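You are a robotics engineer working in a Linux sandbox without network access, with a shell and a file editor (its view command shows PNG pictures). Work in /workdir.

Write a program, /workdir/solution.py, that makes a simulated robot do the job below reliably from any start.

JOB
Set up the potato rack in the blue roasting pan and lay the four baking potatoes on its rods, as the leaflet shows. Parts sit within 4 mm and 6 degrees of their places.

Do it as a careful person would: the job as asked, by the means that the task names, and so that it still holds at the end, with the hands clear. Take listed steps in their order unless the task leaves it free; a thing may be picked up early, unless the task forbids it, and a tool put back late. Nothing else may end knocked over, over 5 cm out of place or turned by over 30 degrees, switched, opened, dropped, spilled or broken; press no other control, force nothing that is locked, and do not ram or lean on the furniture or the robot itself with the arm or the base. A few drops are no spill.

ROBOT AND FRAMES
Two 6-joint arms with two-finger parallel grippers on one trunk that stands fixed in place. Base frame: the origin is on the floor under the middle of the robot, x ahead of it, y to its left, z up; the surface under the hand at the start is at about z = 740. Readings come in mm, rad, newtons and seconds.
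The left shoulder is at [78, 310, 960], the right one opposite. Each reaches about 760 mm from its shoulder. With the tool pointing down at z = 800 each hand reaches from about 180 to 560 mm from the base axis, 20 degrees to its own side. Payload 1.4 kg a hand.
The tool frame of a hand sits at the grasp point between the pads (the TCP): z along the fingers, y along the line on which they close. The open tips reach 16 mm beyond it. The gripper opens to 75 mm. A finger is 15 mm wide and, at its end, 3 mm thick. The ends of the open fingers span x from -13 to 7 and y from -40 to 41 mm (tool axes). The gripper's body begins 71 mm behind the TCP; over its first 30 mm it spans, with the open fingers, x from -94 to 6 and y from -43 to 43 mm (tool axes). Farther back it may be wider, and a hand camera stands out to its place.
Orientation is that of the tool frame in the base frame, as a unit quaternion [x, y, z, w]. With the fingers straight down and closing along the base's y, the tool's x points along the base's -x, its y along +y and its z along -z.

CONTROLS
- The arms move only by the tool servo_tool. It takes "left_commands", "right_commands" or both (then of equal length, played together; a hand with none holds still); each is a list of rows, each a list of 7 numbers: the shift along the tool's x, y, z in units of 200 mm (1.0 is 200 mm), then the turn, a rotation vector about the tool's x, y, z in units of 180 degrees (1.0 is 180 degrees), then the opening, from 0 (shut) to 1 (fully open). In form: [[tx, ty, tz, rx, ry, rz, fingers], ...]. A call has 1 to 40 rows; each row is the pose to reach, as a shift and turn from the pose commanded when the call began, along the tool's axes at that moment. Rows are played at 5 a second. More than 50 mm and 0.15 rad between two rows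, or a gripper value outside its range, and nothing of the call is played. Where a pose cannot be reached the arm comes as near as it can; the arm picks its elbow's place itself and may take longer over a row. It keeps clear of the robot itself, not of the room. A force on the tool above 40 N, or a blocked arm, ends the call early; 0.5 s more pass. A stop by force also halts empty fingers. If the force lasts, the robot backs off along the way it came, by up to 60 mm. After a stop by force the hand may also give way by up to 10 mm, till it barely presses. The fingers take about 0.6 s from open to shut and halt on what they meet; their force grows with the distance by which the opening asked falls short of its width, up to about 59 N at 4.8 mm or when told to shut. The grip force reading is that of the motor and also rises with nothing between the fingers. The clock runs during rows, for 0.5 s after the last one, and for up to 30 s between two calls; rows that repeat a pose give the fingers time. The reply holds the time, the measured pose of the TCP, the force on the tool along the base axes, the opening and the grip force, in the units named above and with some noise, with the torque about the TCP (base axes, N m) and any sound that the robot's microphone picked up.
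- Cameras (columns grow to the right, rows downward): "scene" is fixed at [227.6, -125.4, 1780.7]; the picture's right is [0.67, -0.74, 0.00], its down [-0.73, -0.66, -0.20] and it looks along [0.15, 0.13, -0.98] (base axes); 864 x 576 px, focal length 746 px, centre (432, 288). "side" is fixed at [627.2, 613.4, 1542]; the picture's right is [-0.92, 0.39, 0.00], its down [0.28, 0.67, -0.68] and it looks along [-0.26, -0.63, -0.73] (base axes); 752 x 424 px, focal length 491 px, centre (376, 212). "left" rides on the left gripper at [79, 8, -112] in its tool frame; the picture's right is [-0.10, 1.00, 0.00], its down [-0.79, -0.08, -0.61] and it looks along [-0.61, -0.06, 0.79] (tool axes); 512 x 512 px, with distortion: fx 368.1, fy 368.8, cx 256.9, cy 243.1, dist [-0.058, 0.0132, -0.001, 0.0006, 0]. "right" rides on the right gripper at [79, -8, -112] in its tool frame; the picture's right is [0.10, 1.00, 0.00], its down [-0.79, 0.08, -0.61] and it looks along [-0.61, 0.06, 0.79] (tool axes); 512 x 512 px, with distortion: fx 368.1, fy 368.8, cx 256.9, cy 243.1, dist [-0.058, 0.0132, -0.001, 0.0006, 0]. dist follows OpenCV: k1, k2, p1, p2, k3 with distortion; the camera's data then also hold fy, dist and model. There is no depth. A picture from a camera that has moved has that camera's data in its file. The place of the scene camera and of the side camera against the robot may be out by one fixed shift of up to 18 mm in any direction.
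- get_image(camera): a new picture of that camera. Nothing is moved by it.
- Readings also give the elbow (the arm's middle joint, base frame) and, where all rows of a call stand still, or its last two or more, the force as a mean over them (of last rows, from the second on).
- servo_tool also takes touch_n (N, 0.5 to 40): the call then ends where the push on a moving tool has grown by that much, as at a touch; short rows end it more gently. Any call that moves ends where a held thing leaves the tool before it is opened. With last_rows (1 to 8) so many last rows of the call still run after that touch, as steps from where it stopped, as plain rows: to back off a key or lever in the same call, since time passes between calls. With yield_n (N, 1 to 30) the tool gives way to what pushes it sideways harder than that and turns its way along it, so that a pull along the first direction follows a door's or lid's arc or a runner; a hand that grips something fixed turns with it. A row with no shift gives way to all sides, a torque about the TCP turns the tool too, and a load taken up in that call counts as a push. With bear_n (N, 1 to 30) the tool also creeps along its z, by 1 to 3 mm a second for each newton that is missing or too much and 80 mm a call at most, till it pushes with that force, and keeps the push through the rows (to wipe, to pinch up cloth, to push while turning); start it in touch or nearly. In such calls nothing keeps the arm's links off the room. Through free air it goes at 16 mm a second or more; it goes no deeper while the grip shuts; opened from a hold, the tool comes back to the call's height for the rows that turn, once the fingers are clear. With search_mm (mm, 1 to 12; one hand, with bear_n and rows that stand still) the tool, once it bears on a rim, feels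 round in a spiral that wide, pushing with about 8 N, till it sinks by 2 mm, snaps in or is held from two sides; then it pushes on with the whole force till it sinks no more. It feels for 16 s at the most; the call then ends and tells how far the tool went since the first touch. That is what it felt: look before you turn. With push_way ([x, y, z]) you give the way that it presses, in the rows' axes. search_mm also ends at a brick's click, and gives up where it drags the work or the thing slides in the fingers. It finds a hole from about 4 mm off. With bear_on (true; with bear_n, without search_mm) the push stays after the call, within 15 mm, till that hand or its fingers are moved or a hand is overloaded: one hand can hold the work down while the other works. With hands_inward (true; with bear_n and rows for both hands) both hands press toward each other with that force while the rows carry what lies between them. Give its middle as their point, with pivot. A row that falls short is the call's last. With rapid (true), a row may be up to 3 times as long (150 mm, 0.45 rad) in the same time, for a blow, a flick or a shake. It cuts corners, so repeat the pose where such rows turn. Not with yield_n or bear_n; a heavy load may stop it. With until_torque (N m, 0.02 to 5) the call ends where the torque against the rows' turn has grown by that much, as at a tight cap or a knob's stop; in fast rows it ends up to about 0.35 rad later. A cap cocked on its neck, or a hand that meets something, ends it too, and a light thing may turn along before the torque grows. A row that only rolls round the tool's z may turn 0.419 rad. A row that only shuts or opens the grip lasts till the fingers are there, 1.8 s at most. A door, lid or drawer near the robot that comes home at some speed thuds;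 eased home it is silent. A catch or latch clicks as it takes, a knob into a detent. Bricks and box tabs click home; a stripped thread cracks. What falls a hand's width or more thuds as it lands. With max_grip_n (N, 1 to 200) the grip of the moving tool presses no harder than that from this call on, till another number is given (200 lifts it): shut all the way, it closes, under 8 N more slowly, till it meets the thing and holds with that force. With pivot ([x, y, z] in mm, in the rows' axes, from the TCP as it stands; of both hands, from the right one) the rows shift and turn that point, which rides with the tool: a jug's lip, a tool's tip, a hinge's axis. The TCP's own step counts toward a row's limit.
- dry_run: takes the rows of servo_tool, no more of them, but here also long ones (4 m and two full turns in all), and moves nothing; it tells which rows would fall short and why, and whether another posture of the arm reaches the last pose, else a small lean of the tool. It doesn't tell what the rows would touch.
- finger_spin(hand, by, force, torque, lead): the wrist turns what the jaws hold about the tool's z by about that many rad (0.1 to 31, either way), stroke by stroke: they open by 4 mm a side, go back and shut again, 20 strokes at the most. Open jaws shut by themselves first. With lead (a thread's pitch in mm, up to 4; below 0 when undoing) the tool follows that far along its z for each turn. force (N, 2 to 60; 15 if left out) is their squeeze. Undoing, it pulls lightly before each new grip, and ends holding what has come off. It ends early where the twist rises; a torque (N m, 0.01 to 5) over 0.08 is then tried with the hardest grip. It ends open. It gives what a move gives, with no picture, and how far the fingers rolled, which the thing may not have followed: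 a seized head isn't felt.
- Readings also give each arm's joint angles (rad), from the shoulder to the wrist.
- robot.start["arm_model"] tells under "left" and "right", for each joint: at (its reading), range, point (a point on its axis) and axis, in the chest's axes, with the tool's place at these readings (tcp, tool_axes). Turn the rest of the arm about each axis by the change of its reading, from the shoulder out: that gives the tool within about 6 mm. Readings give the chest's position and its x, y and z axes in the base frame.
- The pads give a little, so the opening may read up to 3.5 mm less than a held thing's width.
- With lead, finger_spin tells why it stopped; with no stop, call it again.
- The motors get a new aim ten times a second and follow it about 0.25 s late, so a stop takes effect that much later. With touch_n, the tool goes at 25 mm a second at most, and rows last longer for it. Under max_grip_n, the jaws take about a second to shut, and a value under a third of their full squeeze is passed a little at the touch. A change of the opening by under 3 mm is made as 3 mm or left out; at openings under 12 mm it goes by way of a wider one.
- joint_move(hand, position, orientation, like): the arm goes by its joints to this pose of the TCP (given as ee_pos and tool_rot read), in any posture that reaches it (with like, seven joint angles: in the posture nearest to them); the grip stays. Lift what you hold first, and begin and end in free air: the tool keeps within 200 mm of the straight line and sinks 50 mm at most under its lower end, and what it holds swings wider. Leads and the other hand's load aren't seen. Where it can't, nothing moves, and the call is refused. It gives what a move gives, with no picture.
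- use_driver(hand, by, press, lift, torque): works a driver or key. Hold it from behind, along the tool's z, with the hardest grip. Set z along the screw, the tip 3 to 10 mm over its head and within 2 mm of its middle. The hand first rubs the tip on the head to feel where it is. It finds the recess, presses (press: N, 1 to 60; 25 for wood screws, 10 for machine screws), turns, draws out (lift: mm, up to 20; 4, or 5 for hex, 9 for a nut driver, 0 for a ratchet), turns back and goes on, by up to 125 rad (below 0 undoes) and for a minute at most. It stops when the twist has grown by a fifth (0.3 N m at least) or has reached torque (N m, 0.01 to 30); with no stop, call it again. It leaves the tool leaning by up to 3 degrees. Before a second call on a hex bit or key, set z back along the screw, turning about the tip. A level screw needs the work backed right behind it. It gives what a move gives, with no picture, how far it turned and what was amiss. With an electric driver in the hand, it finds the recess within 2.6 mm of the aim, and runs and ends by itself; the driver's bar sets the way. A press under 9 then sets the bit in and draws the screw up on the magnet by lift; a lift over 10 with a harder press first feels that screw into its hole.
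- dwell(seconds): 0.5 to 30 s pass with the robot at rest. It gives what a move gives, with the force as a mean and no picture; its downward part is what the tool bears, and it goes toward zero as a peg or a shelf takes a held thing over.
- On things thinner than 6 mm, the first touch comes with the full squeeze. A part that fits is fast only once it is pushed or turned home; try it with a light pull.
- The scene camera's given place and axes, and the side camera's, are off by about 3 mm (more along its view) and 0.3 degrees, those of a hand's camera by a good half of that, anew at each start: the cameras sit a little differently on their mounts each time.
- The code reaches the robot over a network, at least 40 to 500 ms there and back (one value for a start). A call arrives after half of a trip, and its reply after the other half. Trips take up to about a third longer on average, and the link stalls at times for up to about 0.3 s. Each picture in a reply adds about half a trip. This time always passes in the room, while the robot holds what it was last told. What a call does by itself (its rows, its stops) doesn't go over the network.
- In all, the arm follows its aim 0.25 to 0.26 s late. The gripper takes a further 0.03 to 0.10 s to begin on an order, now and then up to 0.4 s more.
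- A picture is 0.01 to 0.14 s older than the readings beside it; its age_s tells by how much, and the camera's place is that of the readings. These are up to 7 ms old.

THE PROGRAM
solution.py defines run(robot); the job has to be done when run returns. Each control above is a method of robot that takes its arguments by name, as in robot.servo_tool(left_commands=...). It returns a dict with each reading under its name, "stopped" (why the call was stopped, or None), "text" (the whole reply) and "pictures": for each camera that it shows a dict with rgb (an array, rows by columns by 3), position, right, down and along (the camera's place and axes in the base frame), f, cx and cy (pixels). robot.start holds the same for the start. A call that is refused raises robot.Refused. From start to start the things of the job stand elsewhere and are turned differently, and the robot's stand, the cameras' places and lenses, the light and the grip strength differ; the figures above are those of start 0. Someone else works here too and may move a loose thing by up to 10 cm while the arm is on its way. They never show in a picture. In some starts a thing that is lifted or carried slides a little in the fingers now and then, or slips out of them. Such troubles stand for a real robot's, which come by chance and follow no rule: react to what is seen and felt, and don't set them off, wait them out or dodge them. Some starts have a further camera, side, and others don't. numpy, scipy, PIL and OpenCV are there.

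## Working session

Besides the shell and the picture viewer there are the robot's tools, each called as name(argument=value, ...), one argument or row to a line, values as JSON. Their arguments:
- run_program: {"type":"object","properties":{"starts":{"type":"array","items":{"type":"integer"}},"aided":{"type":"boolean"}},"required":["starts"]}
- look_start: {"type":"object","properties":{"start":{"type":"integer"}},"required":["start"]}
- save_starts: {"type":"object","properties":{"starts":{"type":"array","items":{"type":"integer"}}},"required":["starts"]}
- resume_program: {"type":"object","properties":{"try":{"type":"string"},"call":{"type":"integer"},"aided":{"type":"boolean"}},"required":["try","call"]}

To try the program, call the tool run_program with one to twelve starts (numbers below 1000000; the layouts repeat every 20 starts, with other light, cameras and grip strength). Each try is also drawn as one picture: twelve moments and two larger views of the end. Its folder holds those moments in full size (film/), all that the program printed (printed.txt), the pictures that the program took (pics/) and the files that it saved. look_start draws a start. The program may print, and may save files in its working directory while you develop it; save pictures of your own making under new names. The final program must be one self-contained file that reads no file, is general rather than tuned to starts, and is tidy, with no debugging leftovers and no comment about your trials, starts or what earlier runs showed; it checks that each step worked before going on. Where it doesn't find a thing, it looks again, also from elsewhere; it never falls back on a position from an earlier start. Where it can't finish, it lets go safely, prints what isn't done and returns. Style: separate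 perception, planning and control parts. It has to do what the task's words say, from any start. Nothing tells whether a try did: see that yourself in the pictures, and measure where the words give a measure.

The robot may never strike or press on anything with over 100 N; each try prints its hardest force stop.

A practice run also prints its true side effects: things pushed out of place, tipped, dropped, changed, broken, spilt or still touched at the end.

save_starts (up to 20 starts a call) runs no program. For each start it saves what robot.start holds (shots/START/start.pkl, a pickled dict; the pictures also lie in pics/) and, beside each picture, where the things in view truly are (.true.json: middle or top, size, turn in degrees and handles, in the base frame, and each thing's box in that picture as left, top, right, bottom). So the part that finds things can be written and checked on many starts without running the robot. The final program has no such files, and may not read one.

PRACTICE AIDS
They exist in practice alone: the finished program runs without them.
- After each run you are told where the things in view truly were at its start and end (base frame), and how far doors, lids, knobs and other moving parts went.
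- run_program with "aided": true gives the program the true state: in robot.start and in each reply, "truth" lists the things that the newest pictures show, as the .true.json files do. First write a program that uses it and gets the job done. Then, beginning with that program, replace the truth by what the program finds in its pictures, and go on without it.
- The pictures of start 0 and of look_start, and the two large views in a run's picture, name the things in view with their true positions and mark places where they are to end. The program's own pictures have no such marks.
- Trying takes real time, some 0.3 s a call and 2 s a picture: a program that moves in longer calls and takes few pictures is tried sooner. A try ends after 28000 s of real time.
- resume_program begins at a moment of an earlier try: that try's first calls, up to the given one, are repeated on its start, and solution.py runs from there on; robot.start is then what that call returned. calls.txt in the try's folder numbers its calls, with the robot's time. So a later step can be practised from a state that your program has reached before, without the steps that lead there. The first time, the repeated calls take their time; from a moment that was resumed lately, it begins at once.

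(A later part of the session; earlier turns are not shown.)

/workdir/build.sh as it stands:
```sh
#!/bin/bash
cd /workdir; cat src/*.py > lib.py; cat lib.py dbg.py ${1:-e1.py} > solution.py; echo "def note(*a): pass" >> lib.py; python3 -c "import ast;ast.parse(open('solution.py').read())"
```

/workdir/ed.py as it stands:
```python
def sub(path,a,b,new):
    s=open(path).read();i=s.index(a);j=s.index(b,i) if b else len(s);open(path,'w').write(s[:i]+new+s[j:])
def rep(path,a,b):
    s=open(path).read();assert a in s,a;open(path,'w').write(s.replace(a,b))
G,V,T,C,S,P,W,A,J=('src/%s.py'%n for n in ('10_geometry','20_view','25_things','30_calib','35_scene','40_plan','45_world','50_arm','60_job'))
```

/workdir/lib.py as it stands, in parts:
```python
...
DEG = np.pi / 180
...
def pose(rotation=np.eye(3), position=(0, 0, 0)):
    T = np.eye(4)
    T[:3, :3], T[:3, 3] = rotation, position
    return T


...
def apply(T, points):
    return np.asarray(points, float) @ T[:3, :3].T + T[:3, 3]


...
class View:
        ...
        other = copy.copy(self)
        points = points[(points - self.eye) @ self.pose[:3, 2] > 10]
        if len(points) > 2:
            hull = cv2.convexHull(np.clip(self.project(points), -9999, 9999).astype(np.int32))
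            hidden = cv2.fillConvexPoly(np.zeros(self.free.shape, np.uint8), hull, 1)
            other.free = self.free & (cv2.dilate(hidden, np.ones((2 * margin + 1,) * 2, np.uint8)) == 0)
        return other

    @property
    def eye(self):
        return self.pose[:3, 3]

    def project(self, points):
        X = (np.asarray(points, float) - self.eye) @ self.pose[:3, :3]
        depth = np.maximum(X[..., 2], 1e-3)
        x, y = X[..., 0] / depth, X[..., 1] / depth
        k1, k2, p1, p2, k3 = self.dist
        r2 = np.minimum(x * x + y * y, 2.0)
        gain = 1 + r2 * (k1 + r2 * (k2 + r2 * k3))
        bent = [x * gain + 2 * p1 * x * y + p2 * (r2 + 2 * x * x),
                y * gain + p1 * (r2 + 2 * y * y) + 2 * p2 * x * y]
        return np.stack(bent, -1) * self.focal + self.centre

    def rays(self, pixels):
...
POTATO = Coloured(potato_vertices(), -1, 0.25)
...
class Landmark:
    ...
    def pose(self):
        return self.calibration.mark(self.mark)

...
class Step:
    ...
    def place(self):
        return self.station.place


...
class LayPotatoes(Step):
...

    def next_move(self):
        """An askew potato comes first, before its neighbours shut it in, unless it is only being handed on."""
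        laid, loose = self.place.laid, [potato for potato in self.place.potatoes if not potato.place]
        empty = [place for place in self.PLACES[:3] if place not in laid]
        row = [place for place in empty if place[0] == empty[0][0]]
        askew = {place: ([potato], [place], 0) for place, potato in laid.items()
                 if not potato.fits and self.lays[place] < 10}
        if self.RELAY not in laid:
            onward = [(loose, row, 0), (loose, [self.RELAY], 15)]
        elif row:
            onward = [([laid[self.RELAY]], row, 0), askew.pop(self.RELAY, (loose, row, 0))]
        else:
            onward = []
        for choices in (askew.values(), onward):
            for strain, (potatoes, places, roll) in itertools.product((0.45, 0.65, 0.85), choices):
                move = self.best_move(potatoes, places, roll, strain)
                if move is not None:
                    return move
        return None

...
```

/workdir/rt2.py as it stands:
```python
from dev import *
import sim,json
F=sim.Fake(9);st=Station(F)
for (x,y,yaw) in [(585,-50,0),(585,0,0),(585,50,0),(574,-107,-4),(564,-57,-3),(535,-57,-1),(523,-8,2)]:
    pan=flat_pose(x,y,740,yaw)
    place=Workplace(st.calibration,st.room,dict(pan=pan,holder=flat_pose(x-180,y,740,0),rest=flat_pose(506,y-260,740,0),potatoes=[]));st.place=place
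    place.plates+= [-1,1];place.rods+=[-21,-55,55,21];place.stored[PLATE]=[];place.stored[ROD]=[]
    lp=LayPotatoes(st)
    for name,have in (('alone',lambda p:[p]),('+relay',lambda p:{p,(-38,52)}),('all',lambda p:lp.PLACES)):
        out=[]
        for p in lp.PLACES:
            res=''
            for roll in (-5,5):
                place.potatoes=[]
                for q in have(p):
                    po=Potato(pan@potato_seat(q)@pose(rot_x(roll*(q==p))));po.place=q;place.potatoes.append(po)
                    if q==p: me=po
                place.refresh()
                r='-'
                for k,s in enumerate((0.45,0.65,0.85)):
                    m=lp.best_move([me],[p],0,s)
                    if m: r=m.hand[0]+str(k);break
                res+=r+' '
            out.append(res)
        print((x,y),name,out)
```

```bash
cd /workdir && python3 - <<'E'
exec(open('ed.py').read())
sub(J,'    def next_move(self):','        for choices in (askew','''    def next_move(self):
        """Potatoes that lie badly on the rack come first, before their neighbours shut them in.

        One that is rolled a long way is turned back in stages.
        """
        laid, loose = self.place.laid, [potato for potato in self.place.potatoes if not potato.place]
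        empty = [place for place in self.PLACES[:3] if place not in laid]
        row, relay = [place for place in empty if place[0] == empty[0][0]], [self.RELAY] * (self.RELAY not in laid)
        strays = [potato for potato in loose if potato.on_rack]
        askew = {place: ([potato], [place], 3 * max(0, int(potato.roll / 3) - 3)) for place, potato in laid.items()
                 if not potato.fits and self.lays[place] < 10}
        if row and not relay:
            onward = [([laid[self.RELAY]], row, 0), askew.pop(self.RELAY, (loose, row, 0))]
        else:
            onward = [(loose, row, 0), (loose, relay, 15)]
''')
rep(J,'for choices in (askew.values(), onward):','for choices in ([*askew.values(), (strays, row + relay, 30)], onward):')
rep(T,'''    @property
    def vertices(self):
        return apply(self.pose, POTATO.vertices)
''','''    @property
    def roll(self):
        return abs(np.arcsin(self.pose[2, 1])) / DEG

    @property
    def vertices(self):
        return apply(self.pose, POTATO.vertices)
''')
import numpy as np,glob,re
np.set_printoptions(precision=2,suppress=True,linewidth=200)
X=np.array([[float(x) for x in re.findall(r'-?\d+\.?\d*',l)] for f in glob.glob('runs/03[345]_*/log.txt')+glob.glob('runs/02[678]_*/log.txt') for l in open(f) if l.startswith('seated')])
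print(len(X));print(np.percentile(X,[0,2,50,95,99,100],axis=0))
E
grep -v "^   fit" runs/035_start7/log.txt | grep -B22 "seen to be in its seat" | cut -c1-130 | head -16
```

```text
73
[[-0.74 -1.77 -2.23 -0.51 -1.02 -0.3  -4.7  -2.3  -2.1 ]
 [-0.14 -1.48 -2.17 -0.4  -0.96 -0.27 -4.41 -1.84 -1.4 ]
 [ 1.61 -0.13 -1.28 -0.01 -0.44  0.   -2.7   0.   -0.4 ]
 [ 2.98  0.81  0.54  0.24 -0.2   0.21 -1.56  1.94  0.7 ]
 [ 3.31  1.16  3.17  0.3  -0.15  0.25  0.16  2.47  0.83]
 [ 3.55  1.26  5.81  0.34 -0.11  0.31  2.1   2.9   0.9 ]]
plate in hand 16 199 0.85 [ 0.27  0.01 -0.13  0.12 -0.02 -0.01]
  sunk 13.8 19.4
seated [ 2.47  0.55 -2.23 -0.07 -0.44 -0.21] [-2.7, -0.1, -0.9]
left [-0.21 -0.28 -0.84 -0.16 -0.07 -0.16] ('TRUE', [-1.3, -110.4, 30.0], 0, 0)
INJECT holder [-33.  31.   7.]
TROUBLE the left plate the holder isn't where it was 19
MOVED holder [ 29.35 -34.75  -0.     0.     0.    -7.04]
TROUBLE the left plate the left arm has no place to look from 19
plate in hand 20 193 0.86 [ 2.01  1.    1.48 -0.23 -0.69 -0.12]
plate in hand 21 190 0.88 [ 0.22 -0.25 -0.08  0.08  2.66 -0.23]
plate in hand 22 190 0.88 [ 0.18 -0.17 -0.28 -0.08  0.12 -0.19]
plate in hand 23 186 0.86 [ 0.05 -0.25 -0.04  0.02  0.04 -0.01]
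plate in hand 24 187 0.87 [ 0.08 -0.19 -0.31 -0.05 -0.01  0.01]
aligned 2 [ 2.52 -1.5  61.08 -0.57 -4.81 -0.01] ('TRUE', [-0.6, 109.2, 65.0], 0, 5)
  sunk 14.3 30.8
  sunk 6.5 24.2
```

```bash
cd /workdir && ./build.sh e7.py && python3 rt2.py | head -3
```

```text
(585, -50) alone ['r0 r0 ', 'l1 l0 ', 'r0 r0 ', 'l0 l0 ']
(585, -50) +relay ['r0 r0 ', '- - ', 'r0 r0 ', 'l0 l0 ']
(585, -50) all ['- - ', '- - ', 'r0 r0 ', 'l0 l0 ']
```

run_program(
  starts=[1,7,5,12,15],
  aided=true,
)

```text
start 1: the program ran to its end; ended at 1239 s after 793 calls; force stops 0; side effects: none; picture: runs/036_start1/film.png
truly, at the start (base frame, mm): roasting pan middle [585.0, 0.0, 754.0], turned -90.0 degrees; notched plate middle [394.0, 27.0, 772.0], turned -80.0 degrees; notched plate middle [441.0, 35.0, 772.0], turned -80.0 degrees; rack rod middle [490.0, -190.0, 762.0], turned 11.0 degrees; rack rod middle [496.0, -223.0, 762.0], turned 11.0 degrees; rack rod middle [502.0, -255.0, 762.0], turned 11.0 degrees; rack rod middle [508.0, -287.0, 762.0], turned 11.0 degrees; baking potato middle [484.0, 190.0, 760.0], turned -6.0 degrees; baking potato middle [486.0, 288.0, 760.0], turned 175.0 degrees; baking potato middle [611.0, 200.0, 760.0], turned -178.0 degrees; baking potato middle [610.0, 278.0, 760.0], turned 7.0 degrees; spacer sleeve middle [430.0, -480.0, 761.0], turned -90.0 degrees; spacer sleeve middle [430.0, -550.0, 761.0], turned -90.0 degrees; ricing disc middle [530.0, -450.0, 761.0], turned -90.0 degrees; disc rest middle [530.0, -450.0, 750.0], turned -90.0 degrees; press plunger middle [530.0, -550.0, 797.0], turned -90.0 degrees
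truly, at the end (base frame, mm): roasting pan middle [585.0, 0.0, 754.0], turned -90.0 degrees; notched plate middle [586.0, 110.0, 770.0], turned 0.0 degrees; notched plate middle [584.0, -110.0, 770.0], turned -180.0 degrees; rack rod middle [565.0, -1.0, 788.0], turned 89.0 degrees; rack rod middle [530.0, -1.0, 788.0], turned 89.0 degrees; rack rod middle [641.0, -1.0, 788.0], turned 89.0 degrees; rack rod middle [605.0, 1.0, 788.0], turned 89.0 degrees; baking potato middle [548.0, -54.0, 808.0], turned 91.0 degrees; baking potato middle [624.0, -53.0, 808.0], turned 92.0 degrees; baking potato middle [623.0, 52.0, 808.0], turned 91.0 degrees; baking potato middle [547.0, 52.0, 809.0], turned -88.0 degrees; spacer sleeve middle [430.0, -480.0, 761.0], turned -90.0 degrees; spacer sleeve middle [430.0, -550.0, 761.0], turned -90.0 degrees; ricing disc middle [530.0, -450.0, 761.0], turned -90.0 degrees; disc rest middle [530.0, -450.0, 750.0], turned -90.0 degrees; press plunger middle [530.0, -550.0, 797.0], turned -90.0 degrees
INJECT holder [-33.  -3.  -3.]
Trouble with the right plate: the holder isn't where it was
  !! 39 stopped in row 6 (right hand): the held thing left the tool; the commanded pose is now the measured one []
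Trouble with the right plate: the move ended early: stopped in row 6 (right hand): the held thing left the tool; the commanded pose is now the measured one
INJECT pan [-18.  22.   1.]
Trouble with the left plate: the pan isn't where it was
INJECT rest [-48.  26.  -1.]
Trouble with rod 1: the rest isn't to be seen
INJECT pan [-1. 26.  5.]
Trouble with rod 2: the pan isn't where it was
INJECT drop left [630.  48. 858.]
Trouble with the potatoes: injected
INJECT potato [0. 0. 0.]
INJECT drop right [547.  43. 862.]
Trouble with the potatoes: injected
INJECT pan [-24.  21.   6.]
Trouble with the potatoes: the rack isn't where it was
Trouble with the potatoes: 0 not on the rods, 1 lying askew
Trouble with the potatoes: 0 not on the rods, 1 lying askew
Trouble with the potatoes: 0 not on the rods, 1 lying askew
Trouble with the potatoes: 0 not on the rods, 1 lying askew
Trouble with the potatoes: 0 not on the rods, 1 lying askew
Trouble with the potatoes: 0 not on the rods, 1 lying askew
Trouble with the potatoes: 0 not on the rods, 1 lying askew
Trouble with the potatoes: 0 not on the rods, 1 lying askew
Trouble with the potatoes: 0 not on the rods, 1 lying askew
left to do 1
FINAL 1,-1,0/2/3 0,0,0/1/3 1,-2,0/1/2 0,0,1/2/2

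start 7: the program ran to its end; ended at 871 s after 446 calls; force stops 0; side effects: none; picture: runs/036_start7/film.png
truly, at the start (base frame, mm): roasting pan middle [574.0, -107.0, 754.0], turned -94.0 degrees; notched plate middle [384.0, -150.0, 772.0], turned -85.0 degrees; notched plate middle [432.0, -146.0, 772.0], turned -85.0 degrees; rack rod middle [517.0, -319.0, 762.0], turned -3.0 degrees; rack rod middle [516.0, -352.0, 762.0], turned -3.0 degrees; rack rod middle [514.0, -384.0, 762.0], turned -3.0 degrees; rack rod middle [512.0, -417.0, 762.0], turned -3.0 degrees; baking potato middle [484.0, 90.0, 760.0], turned -6.0 degrees; baking potato middle [486.0, 188.0, 760.0], turned 175.0 degrees; baking potato middle [611.0, 100.0, 760.0], turned -178.0 degrees; baking potato middle [610.0, 178.0, 760.0], turned 7.0 degrees; plate holder middle [408.0, -148.0, 749.0], turned -85.0 degrees; rod rest middle [515.0, -369.0, 751.0], turned -93.0 degrees; spacer sleeve middle [430.0, -580.0, 761.0], turned -90.0 degrees; ricing disc middle [530.0, -550.0, 761.0], turned -90.0 degrees; disc rest middle [530.0, -550.0, 750.0], turned -90.0 degrees
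truly, at the end (base frame, mm): roasting pan middle [574.0, -107.0, 754.0], turned -94.0 degrees; notched plate middle [581.0, 2.0, 770.0], turned -4.0 degrees; notched plate middle [565.0, -217.0, 770.0], turned 176.0 degrees; rack rod middle [552.0, -105.0, 788.0], turned 86.0 degrees; rack rod middle [518.0, -103.0, 788.0], turned 86.0 degrees; rack rod middle [629.0, -110.0, 788.0], turned 86.0 degrees; rack rod middle [594.0, -109.0, 788.0], turned 86.0 degrees; baking potato middle [618.0, -55.0, 807.0], turned 89.0 degrees; baking potato middle [486.0, 188.0, 760.0], turned 175.0 degrees; baking potato middle [611.0, 100.0, 760.0], turned -178.0 degrees; baking potato middle [610.0, 178.0, 760.0], turned 7.0 degrees; spacer sleeve middle [430.0, -580.0, 761.0], turned -90.0 degrees; rod rest middle [514.0, -369.0, 751.0], turned -93.0 degrees; spacer sleeve middle [430.0, -650.0, 761.0], turned -90.0 degrees; ricing disc middle [530.0, -550.0, 761.0], turned -90.0 degrees; disc rest middle [530.0, -550.0, 750.0], turned -90.0 degrees
INJECT pan [ -5. -28.  -1.]
Trouble with the right plate: the pan isn't where it was
INJECT holder [-30. -15.   9.]
Trouble with the left plate: the holder isn't where it was
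INJECT rest [-22. -52.   8.]
INJECT pan [-10. -38.  -4.]
Trouble with rod 4: the pan isn't where it was
Trouble with rod 4: the pan isn't to be seen
INJECT drop right [609. -66. 860.]
Trouble with the potatoes: injected
INJECT drop right [608. -66. 863.]
Trouble with the potatoes: injected
INJECT pan [-27.  32.   1.]
Trouble with the potatoes: the rack isn't where it was
Trouble with the potatoes: the pan isn't to be seen
Trouble with the potatoes: the pan isn't to be seen
Trouble with the potatoes: the pan isn't to be seen
Trouble with the potatoes: the pan isn't to be seen
Trouble with the potatoes: the pan isn't to be seen
Trouble with the potatoes: the pan isn't to be seen
Trouble with the potatoes: the pan isn't to be seen
Trouble with the potatoes: the pan isn't to be seen
Trouble with the potatoes: the pan isn't to be seen
left to do 1
FINAL 2,107,-1/3/19 2,3,-1/3/19 78,107,-1/3/19 78,3,-1/3/19

start 5: the program ran to its end; ended at 1181 s after 672 calls; force stops 0; side effects: none; picture: runs/036_start5/film.png
truly, at the start (base frame, mm): roasting pan middle [585.0, -50.0, 754.0], turned -90.0 degrees; notched plate middle [370.0, -16.0, 772.0], turned -89.0 degrees; notched plate middle [418.0, -16.0, 772.0], turned -89.0 degrees; rack rod middle [490.0, -261.0, 762.0], turned -2.0 degrees; rack rod middle [489.0, -294.0, 762.0], turned -2.0 degrees; rack rod middle [487.0, -327.0, 762.0], turned -2.0 degrees; rack rod middle [486.0, -360.0, 762.0], turned -2.0 degrees; baking potato middle [484.0, 140.0, 760.0], turned -6.0 degrees; baking potato middle [486.0, 238.0, 760.0], turned 175.0 degrees; baking potato middle [611.0, 150.0, 760.0], turned -178.0 degrees; baking potato middle [610.0, 228.0, 760.0], turned 7.0 degrees; spacer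 sleeve middle [430.0, -530.0, 761.0], turned -90.0 degrees; spacer sleeve middle [430.0, -600.0, 761.0], turned -90.0 degrees; ricing disc middle [530.0, -500.0, 761.0], turned -90.0 degrees; disc rest middle [530.0, -500.0, 750.0], turned -90.0 degrees; rod rest middle [488.0, -311.0, 751.0], turned -92.0 degrees
truly, at the end (base frame, mm): roasting pan middle [585.0, -50.0, 754.0], turned -90.0 degrees; notched plate middle [584.0, 60.0, 770.0], turned 0.0 degrees; notched plate middle [585.0, -160.0, 770.0], turned 180.0 degrees; rack rod middle [564.0, -50.0, 788.0], turned 90.0 degrees; rack rod middle [529.0, -49.0, 788.0], turned 90.0 degrees; rack rod middle [640.0, -50.0, 788.0], turned 90.0 degrees; rack rod middle [605.0, -49.0, 788.0], turned 90.0 degrees; baking potato middle [624.0, -6.0, 807.0], turned 85.0 degrees; baking potato middle [623.0, -103.0, 808.0], turned 92.0 degrees; baking potato middle [548.0, -104.0, 808.0], turned 93.0 degrees; baking potato middle [547.0, 2.0, 808.0], turned -89.0 degrees; spacer sleeve middle [430.0, -530.0, 761.0], turned -90.0 degrees; spacer sleeve middle [430.0, -600.0, 761.0], turned -90.0 degrees; rod rest middle [487.0, -312.0, 751.0], turned -92.0 degrees; ricing disc middle [530.0, -500.0, 761.0], turned -90.0 degrees; disc rest middle [530.0, -500.0, 750.0], turned -90.0 degrees
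INJECT holder [ 12. -59.  14.]
Trouble with the right plate: the holder isn't where it was
INJECT pan [-18. -34.  10.]
Trouble with the left plate: the pan isn't where it was
INJECT pan [-29.  10.   0.]
Trouble with rod 1: the pan isn't where it was
INJECT rest [-96.   7.  -1.]
Trouble with rod 4: the rest isn't where it was
INJECT drop right [475. 131. 817.]
Trouble with the potatoes: injected
INJECT pan [-21. -46.   3.]
Trouble with the potatoes: the rack isn't where it was
Trouble with the potatoes: the pan isn't to be seen
INJECT potato [-27.   5.   6.]
INJECT drop right [ 626. -118.  859.]
Trouble with the potatoes: injected
Trouble with the potatoes: 0 not on the rods, 1 lying askew
Trouble with the potatoes: 0 not on the rods, 1 lying askew
Trouble with the potatoes: 0 not on the rods, 1 lying askew
Trouble with the potatoes: 0 not on the rods, 1 lying askew
Trouble with the potatoes: 0 not on the rods, 1 lying askew
Trouble with the potatoes: 0 not on the rods, 1 lying askew
Trouble with the potatoes: 0 not on the rods, 1 lying askew
Trouble with the potatoes: 0 not on the rods, 1 lying askew
left to do 1
FINAL 0,-1,0/2/3 1,-8,-1/-5/9 1,-2,0/3/2 0,0,0/1/4

start 12: the program ran to its end; ended at 1174 s after 667 calls; force stops 0; side effects: none; picture: runs/036_start12/film.png
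truly, at the start (base frame, mm): roasting pan middle [576.0, -63.0, 754.0], turned -90.0 degrees; notched plate middle [397.0, -96.0, 772.0], turned -97.0 degrees; notched plate middle [444.0, -102.0, 772.0], turned -97.0 degrees; rack rod middle [540.0, -285.0, 762.0], turned -18.0 degrees; rack rod middle [529.0, -317.0, 762.0], turned -18.0 degrees; rack rod middle [519.0, -348.0, 762.0], turned -18.0 degrees; rack rod middle [509.0, -379.0, 762.0], turned -18.0 degrees; baking potato middle [484.0, 140.0, 760.0], turned -6.0 degrees; baking potato middle [486.0, 238.0, 760.0], turned 175.0 degrees; baking potato middle [611.0, 150.0, 760.0], turned -178.0 degrees; baking potato middle [610.0, 228.0, 760.0], turned 7.0 degrees; spacer sleeve middle [430.0, -530.0, 761.0], turned -90.0 degrees; spacer sleeve middle [430.0, -600.0, 761.0], turned -90.0 degrees; ricing disc middle [530.0, -500.0, 761.0], turned -90.0 degrees; disc rest middle [530.0, -500.0, 750.0], turned -90.0 degrees; press plunger middle [530.0, -600.0, 797.0], turned -90.0 degrees
truly, at the end (base frame, mm): roasting pan middle [576.0, -63.0, 754.0], turned -90.0 degrees; notched plate middle [574.0, 47.0, 770.0], turned 0.0 degrees; notched plate middle [576.0, -174.0, 770.0], turned -180.0 degrees; rack rod middle [555.0, -64.0, 788.0], turned 90.0 degrees; rack rod middle [520.0, -64.0, 788.0], turned 90.0 degrees; rack rod middle [630.0, -62.0, 788.0], turned 90.0 degrees; rack rod middle [595.0, -64.0, 788.0], turned 90.0 degrees; baking potato middle [614.0, -116.0, 808.0], turned 92.0 degrees; baking potato middle [678.0, 11.0, 778.0], turned 88.0 degrees; baking potato middle [613.0, -9.0, 808.0], turned 89.0 degrees; baking potato middle [537.0, -115.0, 808.0], turned -88.0 degrees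; spacer sleeve middle [430.0, -530.0, 761.0], turned -90.0 degrees; spacer sleeve middle [430.0, -600.0, 761.0], turned -90.0 degrees; ricing disc middle [530.0, -500.0, 761.0], turned -90.0 degrees; disc rest middle [530.0, -500.0, 750.0], turned -90.0 degrees; rod rest middle [523.0, -334.0, 751.0], turned -107.0 degrees
INJECT pan [  9. -43.  -3.]
Trouble with the right plate: the pan isn't where it was
INJECT holder [-39. -25.   1.]
Trouble with the left plate: the holder isn't where it was
INJECT pan [ -9. -34.   4.]
Trouble with rod 1: the pan isn't where it was
INJECT rest [48. 10.  5.]
Trouble with rod 4: the rest isn't where it was
INJECT pan [  5. -45.   2.]
Trouble with the potatoes: the right arm can't reach there
Trouble with the potatoes: the pan isn't to be seen
INJECT drop left [641.  12. 861.]
Trouble with the potatoes: injected
INJECT drop right [487. 140. 812.]
Trouble with the potatoes: injected
INJECT potato [-61.  13.  11.]
Trouble with the potatoes: the potato isn't where it was
Trouble with the potatoes: the potato doesn't come down between the rods
Trouble with the potatoes: 1 not on the rods, 0 lying askew
Trouble with the potatoes: 1 not on the rods, 0 lying askew
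Trouble with the potatoes: 1 not on the rods, 0 lying askew
Trouble with the potatoes: 1 not on the rods, 0 lying askew
Trouble with the potatoes: 1 not on the rods, 0 lying askew
Trouble with the potatoes: 1 not on the rods, 0 lying askew
left to do 1
FINAL 0,-1,0/2/2 -1,2,0/-1/4 -1,0,0/2/1 75,2,0/-1/4

start 15: the program ran to its end; ended at 1311 s after 638 calls; force stops 0; side effects: none; picture: runs/036_start15/film.png
truly, at the start (base frame, mm): roasting pan middle [526.0, -19.0, 754.0], turned -89.0 degrees; notched plate middle [336.0, -50.0, 772.0], turned -102.0 degrees; notched plate middle [383.0, -60.0, 772.0], turned -102.0 degrees; rack rod middle [475.0, -200.0, 762.0], turned 2.0 degrees; rack rod middle [476.0, -233.0, 762.0], turned 2.0 degrees; rack rod middle [477.0, -266.0, 762.0], turned 2.0 degrees; rack rod middle [478.0, -299.0, 762.0], turned 2.0 degrees; baking potato middle [434.0, 190.0, 760.0], turned -6.0 degrees; baking potato middle [436.0, 288.0, 760.0], turned 175.0 degrees; baking potato middle [561.0, 200.0, 760.0], turned -178.0 degrees; baking potato middle [560.0, 278.0, 760.0], turned 7.0 degrees; spacer sleeve middle [380.0, -480.0, 761.0], turned -90.0 degrees; plate holder middle [360.0, -55.0, 749.0], turned -102.0 degrees; spacer sleeve middle [380.0, -550.0, 761.0], turned -90.0 degrees; ricing disc middle [480.0, -450.0, 761.0], turned -90.0 degrees; press plunger middle [480.0, -550.0, 797.0], turned -90.0 degrees
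truly, at the end (base frame, mm): roasting pan middle [526.0, -19.0, 754.0], turned -89.0 degrees; notched plate middle [523.0, 91.0, 770.0], turned 1.0 degrees; notched plate middle [528.0, -129.0, 770.0], turned -179.0 degrees; rack rod middle [504.0, -20.0, 788.0], turned 91.0 degrees; rack rod middle [470.0, -21.0, 788.0], turned 91.0 degrees; rack rod middle [580.0, -16.0, 788.0], turned 91.0 degrees; rack rod middle [546.0, -18.0, 788.0], turned 91.0 degrees; baking potato middle [488.0, -70.0, 809.0], turned -87.0 degrees; baking potato middle [565.0, -69.0, 809.0], turned 93.0 degrees; baking potato middle [633.0, -63.0, 765.0], turned 98.0 degrees; baking potato middle [562.0, 35.0, 809.0], turned -88.0 degrees; spacer sleeve middle [380.0, -480.0, 761.0], turned -90.0 degrees; spacer sleeve middle [380.0, -550.0, 761.0], turned -90.0 degrees; ricing disc middle [480.0, -450.0, 761.0], turned -90.0 degrees; disc rest middle [480.0, -450.0, 750.0], turned -90.0 degrees; press plunger middle [480.0, -550.0, 797.0], turned -90.0 degrees
INJECT holder [-16.  81.   5.]
Trouble with the right plate: the holder isn't where it was
INJECT pan [-20.  31.  -0.]
Trouble with the left plate: the pan isn't where it was
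INJECT pan [-21.  21.   3.]
Trouble with rod 1: the pan isn't where it was
INJECT rest [-42. -30.  -3.]
Trouble with rod 4: the rest isn't where it was
INJECT drop left [586. -53. 860.]
Trouble with the potatoes: injected
INJECT pan [-17.  36.   3.]
Trouble with the potatoes: the rack isn't where it was
INJECT drop left [418. 199. 817.]
Trouble with the potatoes: injected
INJECT potato [-49. -36.   3.]
Trouble with the potatoes: the potato isn't where it was
Trouble with the potatoes: the rack isn't where it was
Trouble with the potatoes: 1 not on the rods, 0 lying askew
Trouble with the potatoes: 1 not on the rods, 0 lying askew
Trouble with the potatoes: 1 not on the rods, 0 lying askew
Trouble with the potatoes: 1 not on the rods, 0 lying askew
Trouble with the potatoes: 1 not on the rods, 0 lying askew
Trouble with the potatoes: 1 not on the rods, 0 lying askew
Trouble with the potatoes: 1 not on the rods, 0 lying askew
left to do 1
FINAL 0,1,1/2/3 -1,1,1/1/4 -1,2,1/2/4 75,1,1/1/4
```

```bash
cd /workdir
grep -B14 -m2 "pan isn't to be seen" runs/036_start7/log.txt | cut -c1-90 | awk 'NR%3==0' | tail -5; tail -n 130 runs/036_start7/log.txt | grep "fit \[" | awk '{k=$2; if($4>b[k]){b[k]=$4;l[k]=$0}} END{for(k in l) print l[k]}' | cut -c1-100; for s in 5 1; do echo; grep -v "^   fit" runs/036_start$s/log.txt | grep -E "MOVE|^laid|INJECT|TROUB" | awk '/^MOVE /{f=1} f' | cut -c1-125 | head -27; done
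```

```text
   fit [93] PanRim 23 0.79 [-0.7   1.64 -0.05  0.01  0.03  0.51]
   fit [93] PanRim 24 0.83 [-0.78  1.71 -0.02  0.04  0.09  0.53]
   fit [94] PanRim 24 0.89 [-0.27  3.31 -0.28  0.08 -0.02  0.57]
   fit [94] PanRim 24 0.89 [-0.27  3.3  -0.29  0.08 -0.01  0.57]
   fit [94] PanRim 24 0.89 [-0.08  0.89 -0.31  0.13 -0.03  0.59]
   fit [118] PanRim 34 0.68 [-0.15  1.35  2.52  0.03 -0.35  0.19]
   fit [-1] PanRim 65 0.56 [ 0.28 -1.22  0.    0.   -0.    0.74]
   fit [110] PanRim 39 0.72 [ 1.11  3.03  1.68  0.12 -0.15  0.38]
   fit [111] PanRim 67 0.64 [ 0.13  2.29  1.07 -0.1  -0.18  0.28]
   fit [106] PanRim 35 0.7 [-1.65 -1.52  1.61 -0.21 -0.1   0.23]
   fit [112] PanRim 32 0.64 [-0.41  1.06  1.87  0.02 -0.26  0.14]
   fit [107] PanRim 37 0.73 [ 0.74  2.27  1.52  0.09 -0.14  0.35]
   fit [113] PanRim 36 0.72 [ 0.63  2.28  1.5   0.12 -0.13  0.31]
   fit [108] PanRim 71 0.66 [ 0.35  2.41  1.17 -0.07 -0.19  0.22]
   fit [114] PanRim 69 0.66 [ 0.34  2.51  1.35 -0.03 -0.19  0.24]
   fit [109] PanRim 38 0.73 [-1.61 -1.84  1.52 -0.26 -0.07  0.25]
   fit [115] PanRim 33 0.66 [-0.47  1.2   0.42 -0.02 -0.05  0.16]
   fit [116] PanRim 34 0.67 [-1.24  0.11  1.6   0.08  0.07  0.28]
   fit [117] PanRim 69 0.66 [ 0.37  2.77  1.32 -0.05 -0.19  0.26]

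MOVE right 0 (38, 52) pitch 50 roll 0 cost 2.2
INJECT drop right [475. 131. 817.]
TROUBLE the potatoes injected 74
MOVE right 0 (38, -52) pitch 44 roll 0 cost 1.4
INJECT pan [-21. -46.   3.]
TROUBLE the potatoes the rack isn't where it was 82
MOVED pan [22.58 45.3  -0.    0.    0.   -2.73]
TROUBLE the potatoes the pan isn't to be seen 85
MOVE right 0 (38, -52) pitch 50 roll 0 cost 1.6
INJECT potato [-27.   5.   6.]
INJECT drop right [ 626. -118.  859.]
TROUBLE the potatoes injected 96
MOVE right 1 (-38, 52) pitch 50 roll 0 cost 1.7
laid 112 (-38, 52) [2.71 0.46 0.55] [ 1.19 -1.2  -0.05] True ('TRUE', [0.0, -2.0, 0.0], 2, 2)
MOVE right 1 (38, 52) pitch 38 roll 0 cost 1.5
laid 121 (38, 52) [-5.16 -2.27 -6.53] [ 3.03 -7.66 -1.27] False ('TRUE', [1.0, -8.0, -1.0], -5, 9)
MOVE left 2 (-38, 52) pitch 32 roll 0 cost 0.3
laid 129 (-38, 52) [0.02 0.18 1.89] [ 1.22 -0.18 -0.85] True ('TRUE', [0.0, -2.0, 0.0], 2, 2)
MOVE right 2 (38, -52) pitch 32 roll 0 cost 0.7
laid 137 (38, 52) [-4.78 -2.22 -6.93] [ 1.62 -8.67 -0.77] False ('TRUE', [1.0, -8.0, -1.0], -5, 9)
laid 137 (38, -52) [0.36 3.11 2.23] [ 0.77 -0.31 -0.75] True ('TRUE', [0.0, -1.0, 0.0], 2, 3)
MOVE left 3 (-38, -52) pitch 38 roll 0 cost 1.3
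laid 146 (-38, -52) [-0.23 -0.18  1.6 ] [ 2.71 -2.32 -1.61] True ('TRUE', [1.0, -2.0, 0.0], 3, 2)
MOVE left 0 (-38, 52) pitch 50 roll 0 cost 1.8
laid 154 (-38, 52) [2.75 4.9  3.14] [ 1.19 -1.82 -0.77] False ('TRUE', [0.0, -2.0, 0.0], 3, 3)
laid 154 (-38, -52) [-0.42 -0.24  1.73] [ 1.93 -2.16 -1.69] True ('TRUE', [1.0, -2.0, 0.0], 3, 2)
MOVE right 0 (-38, 52) pitch 32 roll 0 cost 0.2

MOVE left 2 (38, 52) pitch 38 roll 0 cost 1.3
INJECT drop left [630.  48. 858.]
TROUBLE the potatoes injected 74
MOVE right 0 (-38, 52) pitch 44 roll 0 cost 1.1
INJECT potato [0. 0. 0.]
laid 86 (-38, 52) [-2.24 -2.32 -3.6 ] [ 3.23  0.14 -1.13] True ('TRUE', [1.0, 0.0, -1.0], -3, 9)
MOVE right 0 (38, -52) pitch 44 roll 0 cost 2.1
INJECT drop right [547.  43. 862.]
TROUBLE the potatoes injected 90
MOVE right 0 (-38, 52) pitch 38 roll -21 cost 2.6
INJECT pan [-24.  21.   6.]
TROUBLE the potatoes the rack isn't where it was 98
MOVED pan [ 22.31 -22.66  -0.     0.     0.    -5.92]
laid 109 (-38, 52) [-11.02   1.13  -2.53] [ 4.24  1.95 -2.03] False ('TRUE', [2.0, 0.0, 0.0], 1, 5)
MOVE left 0 (-38, 52) pitch 44 roll 0 cost 0.6
laid 124 (-38, 52) [-2.97  5.31  0.18] [-0.72  0.74 -0.15] True ('TRUE', [-1.0, -1.0, 0.0], 3, 3)
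MOVE right 0 (38, -52) pitch 38 roll 0 cost 1.2
laid 155 (38, -52) [-8.88  1.89 -1.14] [ 3.64  0.27 -1.59] False ('TRUE', [1.0, -1.0, 0.0], 2, 3)
MOVE left 3 (38, 52) pitch 32 roll 0 cost 1.3
laid 168 (38, -52) [-8.14  1.92 -1.12] [ 3.2  -0.18 -1.58] False ('TRUE', [1.0, -1.0, 0.0], 2, 3)
laid 168 (38, 52) [1.52 3.78 0.93] [ 1.33  1.09 -0.58] True ('TRUE', [0.0, 0.0, 0.0], 1, 3)
MOVE right 1 (-38, -52) pitch 50 roll 0 cost 1.1
laid 179 (-38, -52) [-0.3  -0.87 -0.06] [ 2.03 -1.05 -0.12] True ('TRUE', [1.0, -2.0, 0.0], 1, 2)
MOVE left 2 (-38, 52) pitch 44 roll 0 cost 0.6
laid 188 (-38, -52) [-0.35 -0.36 -0.19] [ 1.49 -1.05 -0.67] True ('TRUE', [1.0, -2.0, 0.0], 1, 2)
laid 188 (-38, 52) [2.05 2.72 2.19] [ 0.62  0.24 -0.33] True ('TRUE', [0.0, 0.0, 1.0], 2, 2)
laid 189 (-38, -52) [-0.58 -0.66 -0.41] [ 0.73 -1.9  -1.34] True ('TRUE', [1.0, -2.0, 0.0], 1, 2)
```

```bash
cd /workdir && cat > lays.py <<'E'
import numpy as np,glob,re,sys,collections
np.set_printoptions(precision=1,suppress=True,linewidth=200)
num=lambda l:[float(x) for x in re.findall(r'-?\d+\.?\d*',l)]
R=[]
for f in sorted(sum([glob.glob('runs/%s_*/log.txt'%r) for r in sys.argv[1:]],[])):
    m=None;dropped=False
    for l in open(f):
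        if l.startswith('INJECT drop'): dropped=True
        if l.startswith('MOVE '): v=num(l);m=dict(f=f[5:-8],hand=l.split()[1],place=(int(v[1]),int(v[2])),pitch=v[3],roll=v[4],n=0,dropped=dropped)
        if m and l.startswith('aligned'): m['elbow']=num(l)[1]
        if m and l.startswith('sunk'): m['sunk']=np.array(num(l));m['n']+=1
        if m and l.startswith('settled'): v=num(l);m['settled']=np.array(v[:6]);m['true']=np.array(v[6:])
        if m and l.startswith('laid') and 'true' in m and str(m['place']) in l:
            m['fits']='True' in l;v=num(l);m['seen']=np.array(v[3:9]);m['true2']=np.array(v[9:]);R.append(m);m=None
if __name__=='__main__':
    G=collections.defaultdict(list)
    for m in R:
        if m['roll']==0 and len(m['true2'])==5: G[m['hand'],m['place']].append(m)
    for k,ms in sorted(G.items()):
        T=np.array([m['true2'] for m in ms]);print(k,len(ms),'unfit',sum(not m['fits'] for m in ms),'elbow',round(np.mean([m['elbow'] for m in ms])),'mean',T.mean(0),'sd',T.std(0))
    for m in R:
        t=m['true2']
        if m['roll']==0 and len(t)==5 and (np.hypot(*t[:2])>3.5 or np.hypot(t[3],t[4])>5.5): print(m['f'],m['hand'],m['place'],int(m['pitch']),'e',int(m['elbow']),'n',m['n'],'drop'*m['dropped'],'sunk',m['sunk'],'set',m['settled'],'T',t,m['fits'])
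E
python3 lays.py 027 033 034 035 036
```

```text
('left', (-38, -52)) 23 unfit 6 elbow 57 mean [-0.7 -0.7  0.3  1.8  2.4] sd [0.9 2.2 0.4 0.8 0.9]
('left', (-38, 52)) 45 unfit 5 elbow 58 mean [-0.6 -0.8  0.2  2.   2.6] sd [1.  1.1 0.4 1.3 1.5]
('left', (38, -52)) 11 unfit 1 elbow 57 mean [-0.1 -1.2  0.2  2.5  1.9] sd [0.8 1.2 0.4 0.7 0.7]
('left', (38, 52)) 19 unfit 4 elbow 57 mean [-2.3 -2.9  0.   1.6  3.1] sd [8.5 9.2 1.  2.  2.9]
('right', (-38, -52)) 15 unfit 4 elbow 71 mean [-0.7  0.2  0.3  2.2  2.6] sd [0.6 1.  0.5 0.7 1. ]
('right', (-38, 52)) 7 unfit 2 elbow 57 mean [ 0.3 -0.9 -0.4 -0.3  6. ] sd [1.3 1.1 0.5 2.6 4. ]
('right', (38, -52)) 20 unfit 3 elbow 52 mean [-0.2  0.2  0.1  1.4  4.5] sd [1.5 5.8 0.2 1.7 8.7]
('right', (38, 52)) 20 unfit 9 elbow 51 mean [ 0.4 -0.4 -0.1 -0.8  5. ] sd [0.9 2.7 0.7 3.  4.5]
027_start11 left (-38, 52) 32 e 59 n 1  sunk [ 0.6 -0.8  3.9 -0.7 -0.5 -0.9] set [-0.7 -2.2 -2.  -8.2 -1.6 -6.5] T [ 1.4  0.4 -1.  -5.  10. ] False
027_start52 left (-38, -52) 44 e 54 n 3  sunk [-0.8 -0.6  0.7 -1.  -0.9  0.1] set [-1.1 -0.6 -0.4  0.5  1.3  0.4] T [ 0. -4.  0.  2.  2.] False
027_start56 left (-38, -52) 32 e 58 n 1  sunk [-0.4 -0.1  1.2 -0.1 -0.2 -0.3] set [-0.1 -0.3  1.3  2.   2.8  0.4] T [-0.8  3.7  1.   2.   3. ] False
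033_start60 left (-38, -52) 32 e 58 n 2  sunk [-0.8  0.3  0.6 -0.4  0.2 -0.3] set [-2.1 -0.9 -2.1 -0.4  1.1  0.8] T [-0.  -4.7  0.   2.   2. ] False
033_start64 left (-38, 52) 32 e 59 n 1  sunk [-1.4 -0.9  0.8 -0.2  0.4 -0.6] set [-2.2 -1.8  0.8 -2.6  1.1  0.7] T [ 1.4 -3.8  0.   2.   3. ] False
033_start67 right (38, 52) 38 e 48 n 5  sunk [ 0.8 -1.   1.3  0.  -0.3 -0.3] set [-0.8 -1.  -0.7 -5.  -3.2 -3.7] T [ 1.5 -1.1  0.  -3.   6. ] False
033_start67 left (-38, 52) 50 e 41 n 5  sunk [1.1 1.  1.3 0.5 0.1 0.8] set [1.8 0.2 2.3 2.7 1.  1.5] T [-0.5 -3.6  0.   2.   3. ] False
034_start0 right (38, 52) 44 e 49 n 1 drop sunk [-0.2  0.2 -0.1  0.8 -0.1  0.5] set [-4.8 -0.5  0.1 -1.8 -7.  -4.1] T [ 1.2 -3.3 -1.  -5.   8. ] False
034_start0 right (38, 52) 44 e 56 n 1 drop sunk [ 0.3  0.6 -0.8  1.2  1.7  0.7] set [-3.5 -0.4 -0.7 -2.  -5.7 -4.5] T [ 1.1 -1.3 -1.  -6.   8. ] False
034_start0 right (38, 52) 44 e 60 n 2 drop sunk [-0.   0.1  0.1 -0.4 -0.9  0.2] set [-1.3 -0.4 -2.6 -1.3 -2.9 -4.1] T [ 1.1  0.7 -1.  -6.   7. ] False
034_start1 left (38, 52) 38 e 70 n 1  sunk [-1.2 -0.3  0.5 -0.1  0.3  0.2] set [-1.7  0.8 -1.9 -6.6  5.9  3.9] T [-38.   6.  -4.  -2.  13.] False
034_start4 right (-38, 52) 38 e 58 n 1 drop sunk [ 0.5 -0.3  1.  -1.3  1.2 -0.4] set [-2.1 -2.1 -0.9 -3.8 -4.2 -1.9] T [ 2.4 -2.8 -1.  -1.  13. ] False
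034_start6 left (38, 52) 32 e 51 n 3 drop sunk [-0.9 -1.2  2.1 -0.6  0.1  0.2] set [-0.5 -0.1  1.1 -1.1  2.2  0.9] T [ -0.2 -29.3   0.    2.    1. ] False
034_start7 right (-38, 52) 32 e 52 n 3 drop sunk [ 0.3  0.8  0.8  0.3  0.1 -0.4] set [-1.4 -1.6 -1.2 -4.5 -4.3 -5.4] T [ 1.4 -1.4 -1.  -5.   9. ] False
035_start1 right (38, -52) 32 e 57 n 4 drop sunk [-0.2 -0.4  4.  -0.2 -0.2  0.1] set [ -1.6 -11.3   0.1  42.9  -4.2  -3.3] T [-6. 25.  0.  1. 42.] False
035_start6 right (38, -52) 32 e 51 n 1 drop sunk [-0.6 -0.6  1.   0.4  0.5 -0.2] set [-2.7 -1.8 -1.3 -3.9 -3.5 -6.4] T [ 1.1 -3.4  0.  -5.   9. ] False
035_start7 right (38, 52) 44 e 50 n 1 drop sunk [-0.3 -0.1 -0.7  1.4  2.7  0.3] set [-4.3 -1.8 -0.4 -3.3 -5.3 -3.4] T [ 1.8 -4.1 -1.  -4.   9. ] False
035_start7 right (38, 52) 44 e 34 n 2 drop sunk [ 1.1 -0.9  1.2 -1.3  1.2  0.1] set [ -2.1   5.2  -1.9 -16.3  -4.7   1.1] T [ 2.2  3.9 -1.   2.  21. ] False
035_start9 left (38, 52) 32 e 57 n 3 drop sunk [-0.3 -0.4  3.7 -0.7  0.4  0.1] set [ 1.8 -6.6 -0.4 11.7  8.1  1.7] T [ -2. -29.   0.  -4.   9.] False
036_start1 right (-38, 52) 44 e 70 n 1 drop sunk [-1.1 -0.7  0.5 -0.3 -0.8  0.3] set [-1.6 -1.  -0.9 -3.  -2.4 -3. ] T [ 1.  0. -1. -3.  9.] True
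036_start15 left (-38, -52) 38 e 57 n 1 drop sunk [-1.7 -0.4 -0.6  0.1  0.7 -0.7] set [-1.1 -0.3 -0.2  1.5  2.5 -0. ] T [-0.8  3.7  1.   1.   4. ] False
036_start5 right (38, 52) 38 e 35 n 1 drop sunk [-0.3  0.1  1.2  0.  -0.5 -0.1] set [-1.5 -1.1 -2.6 -3.5 -2.5 -5.6] T [ 1. -8. -1. -5.  9.] False
```

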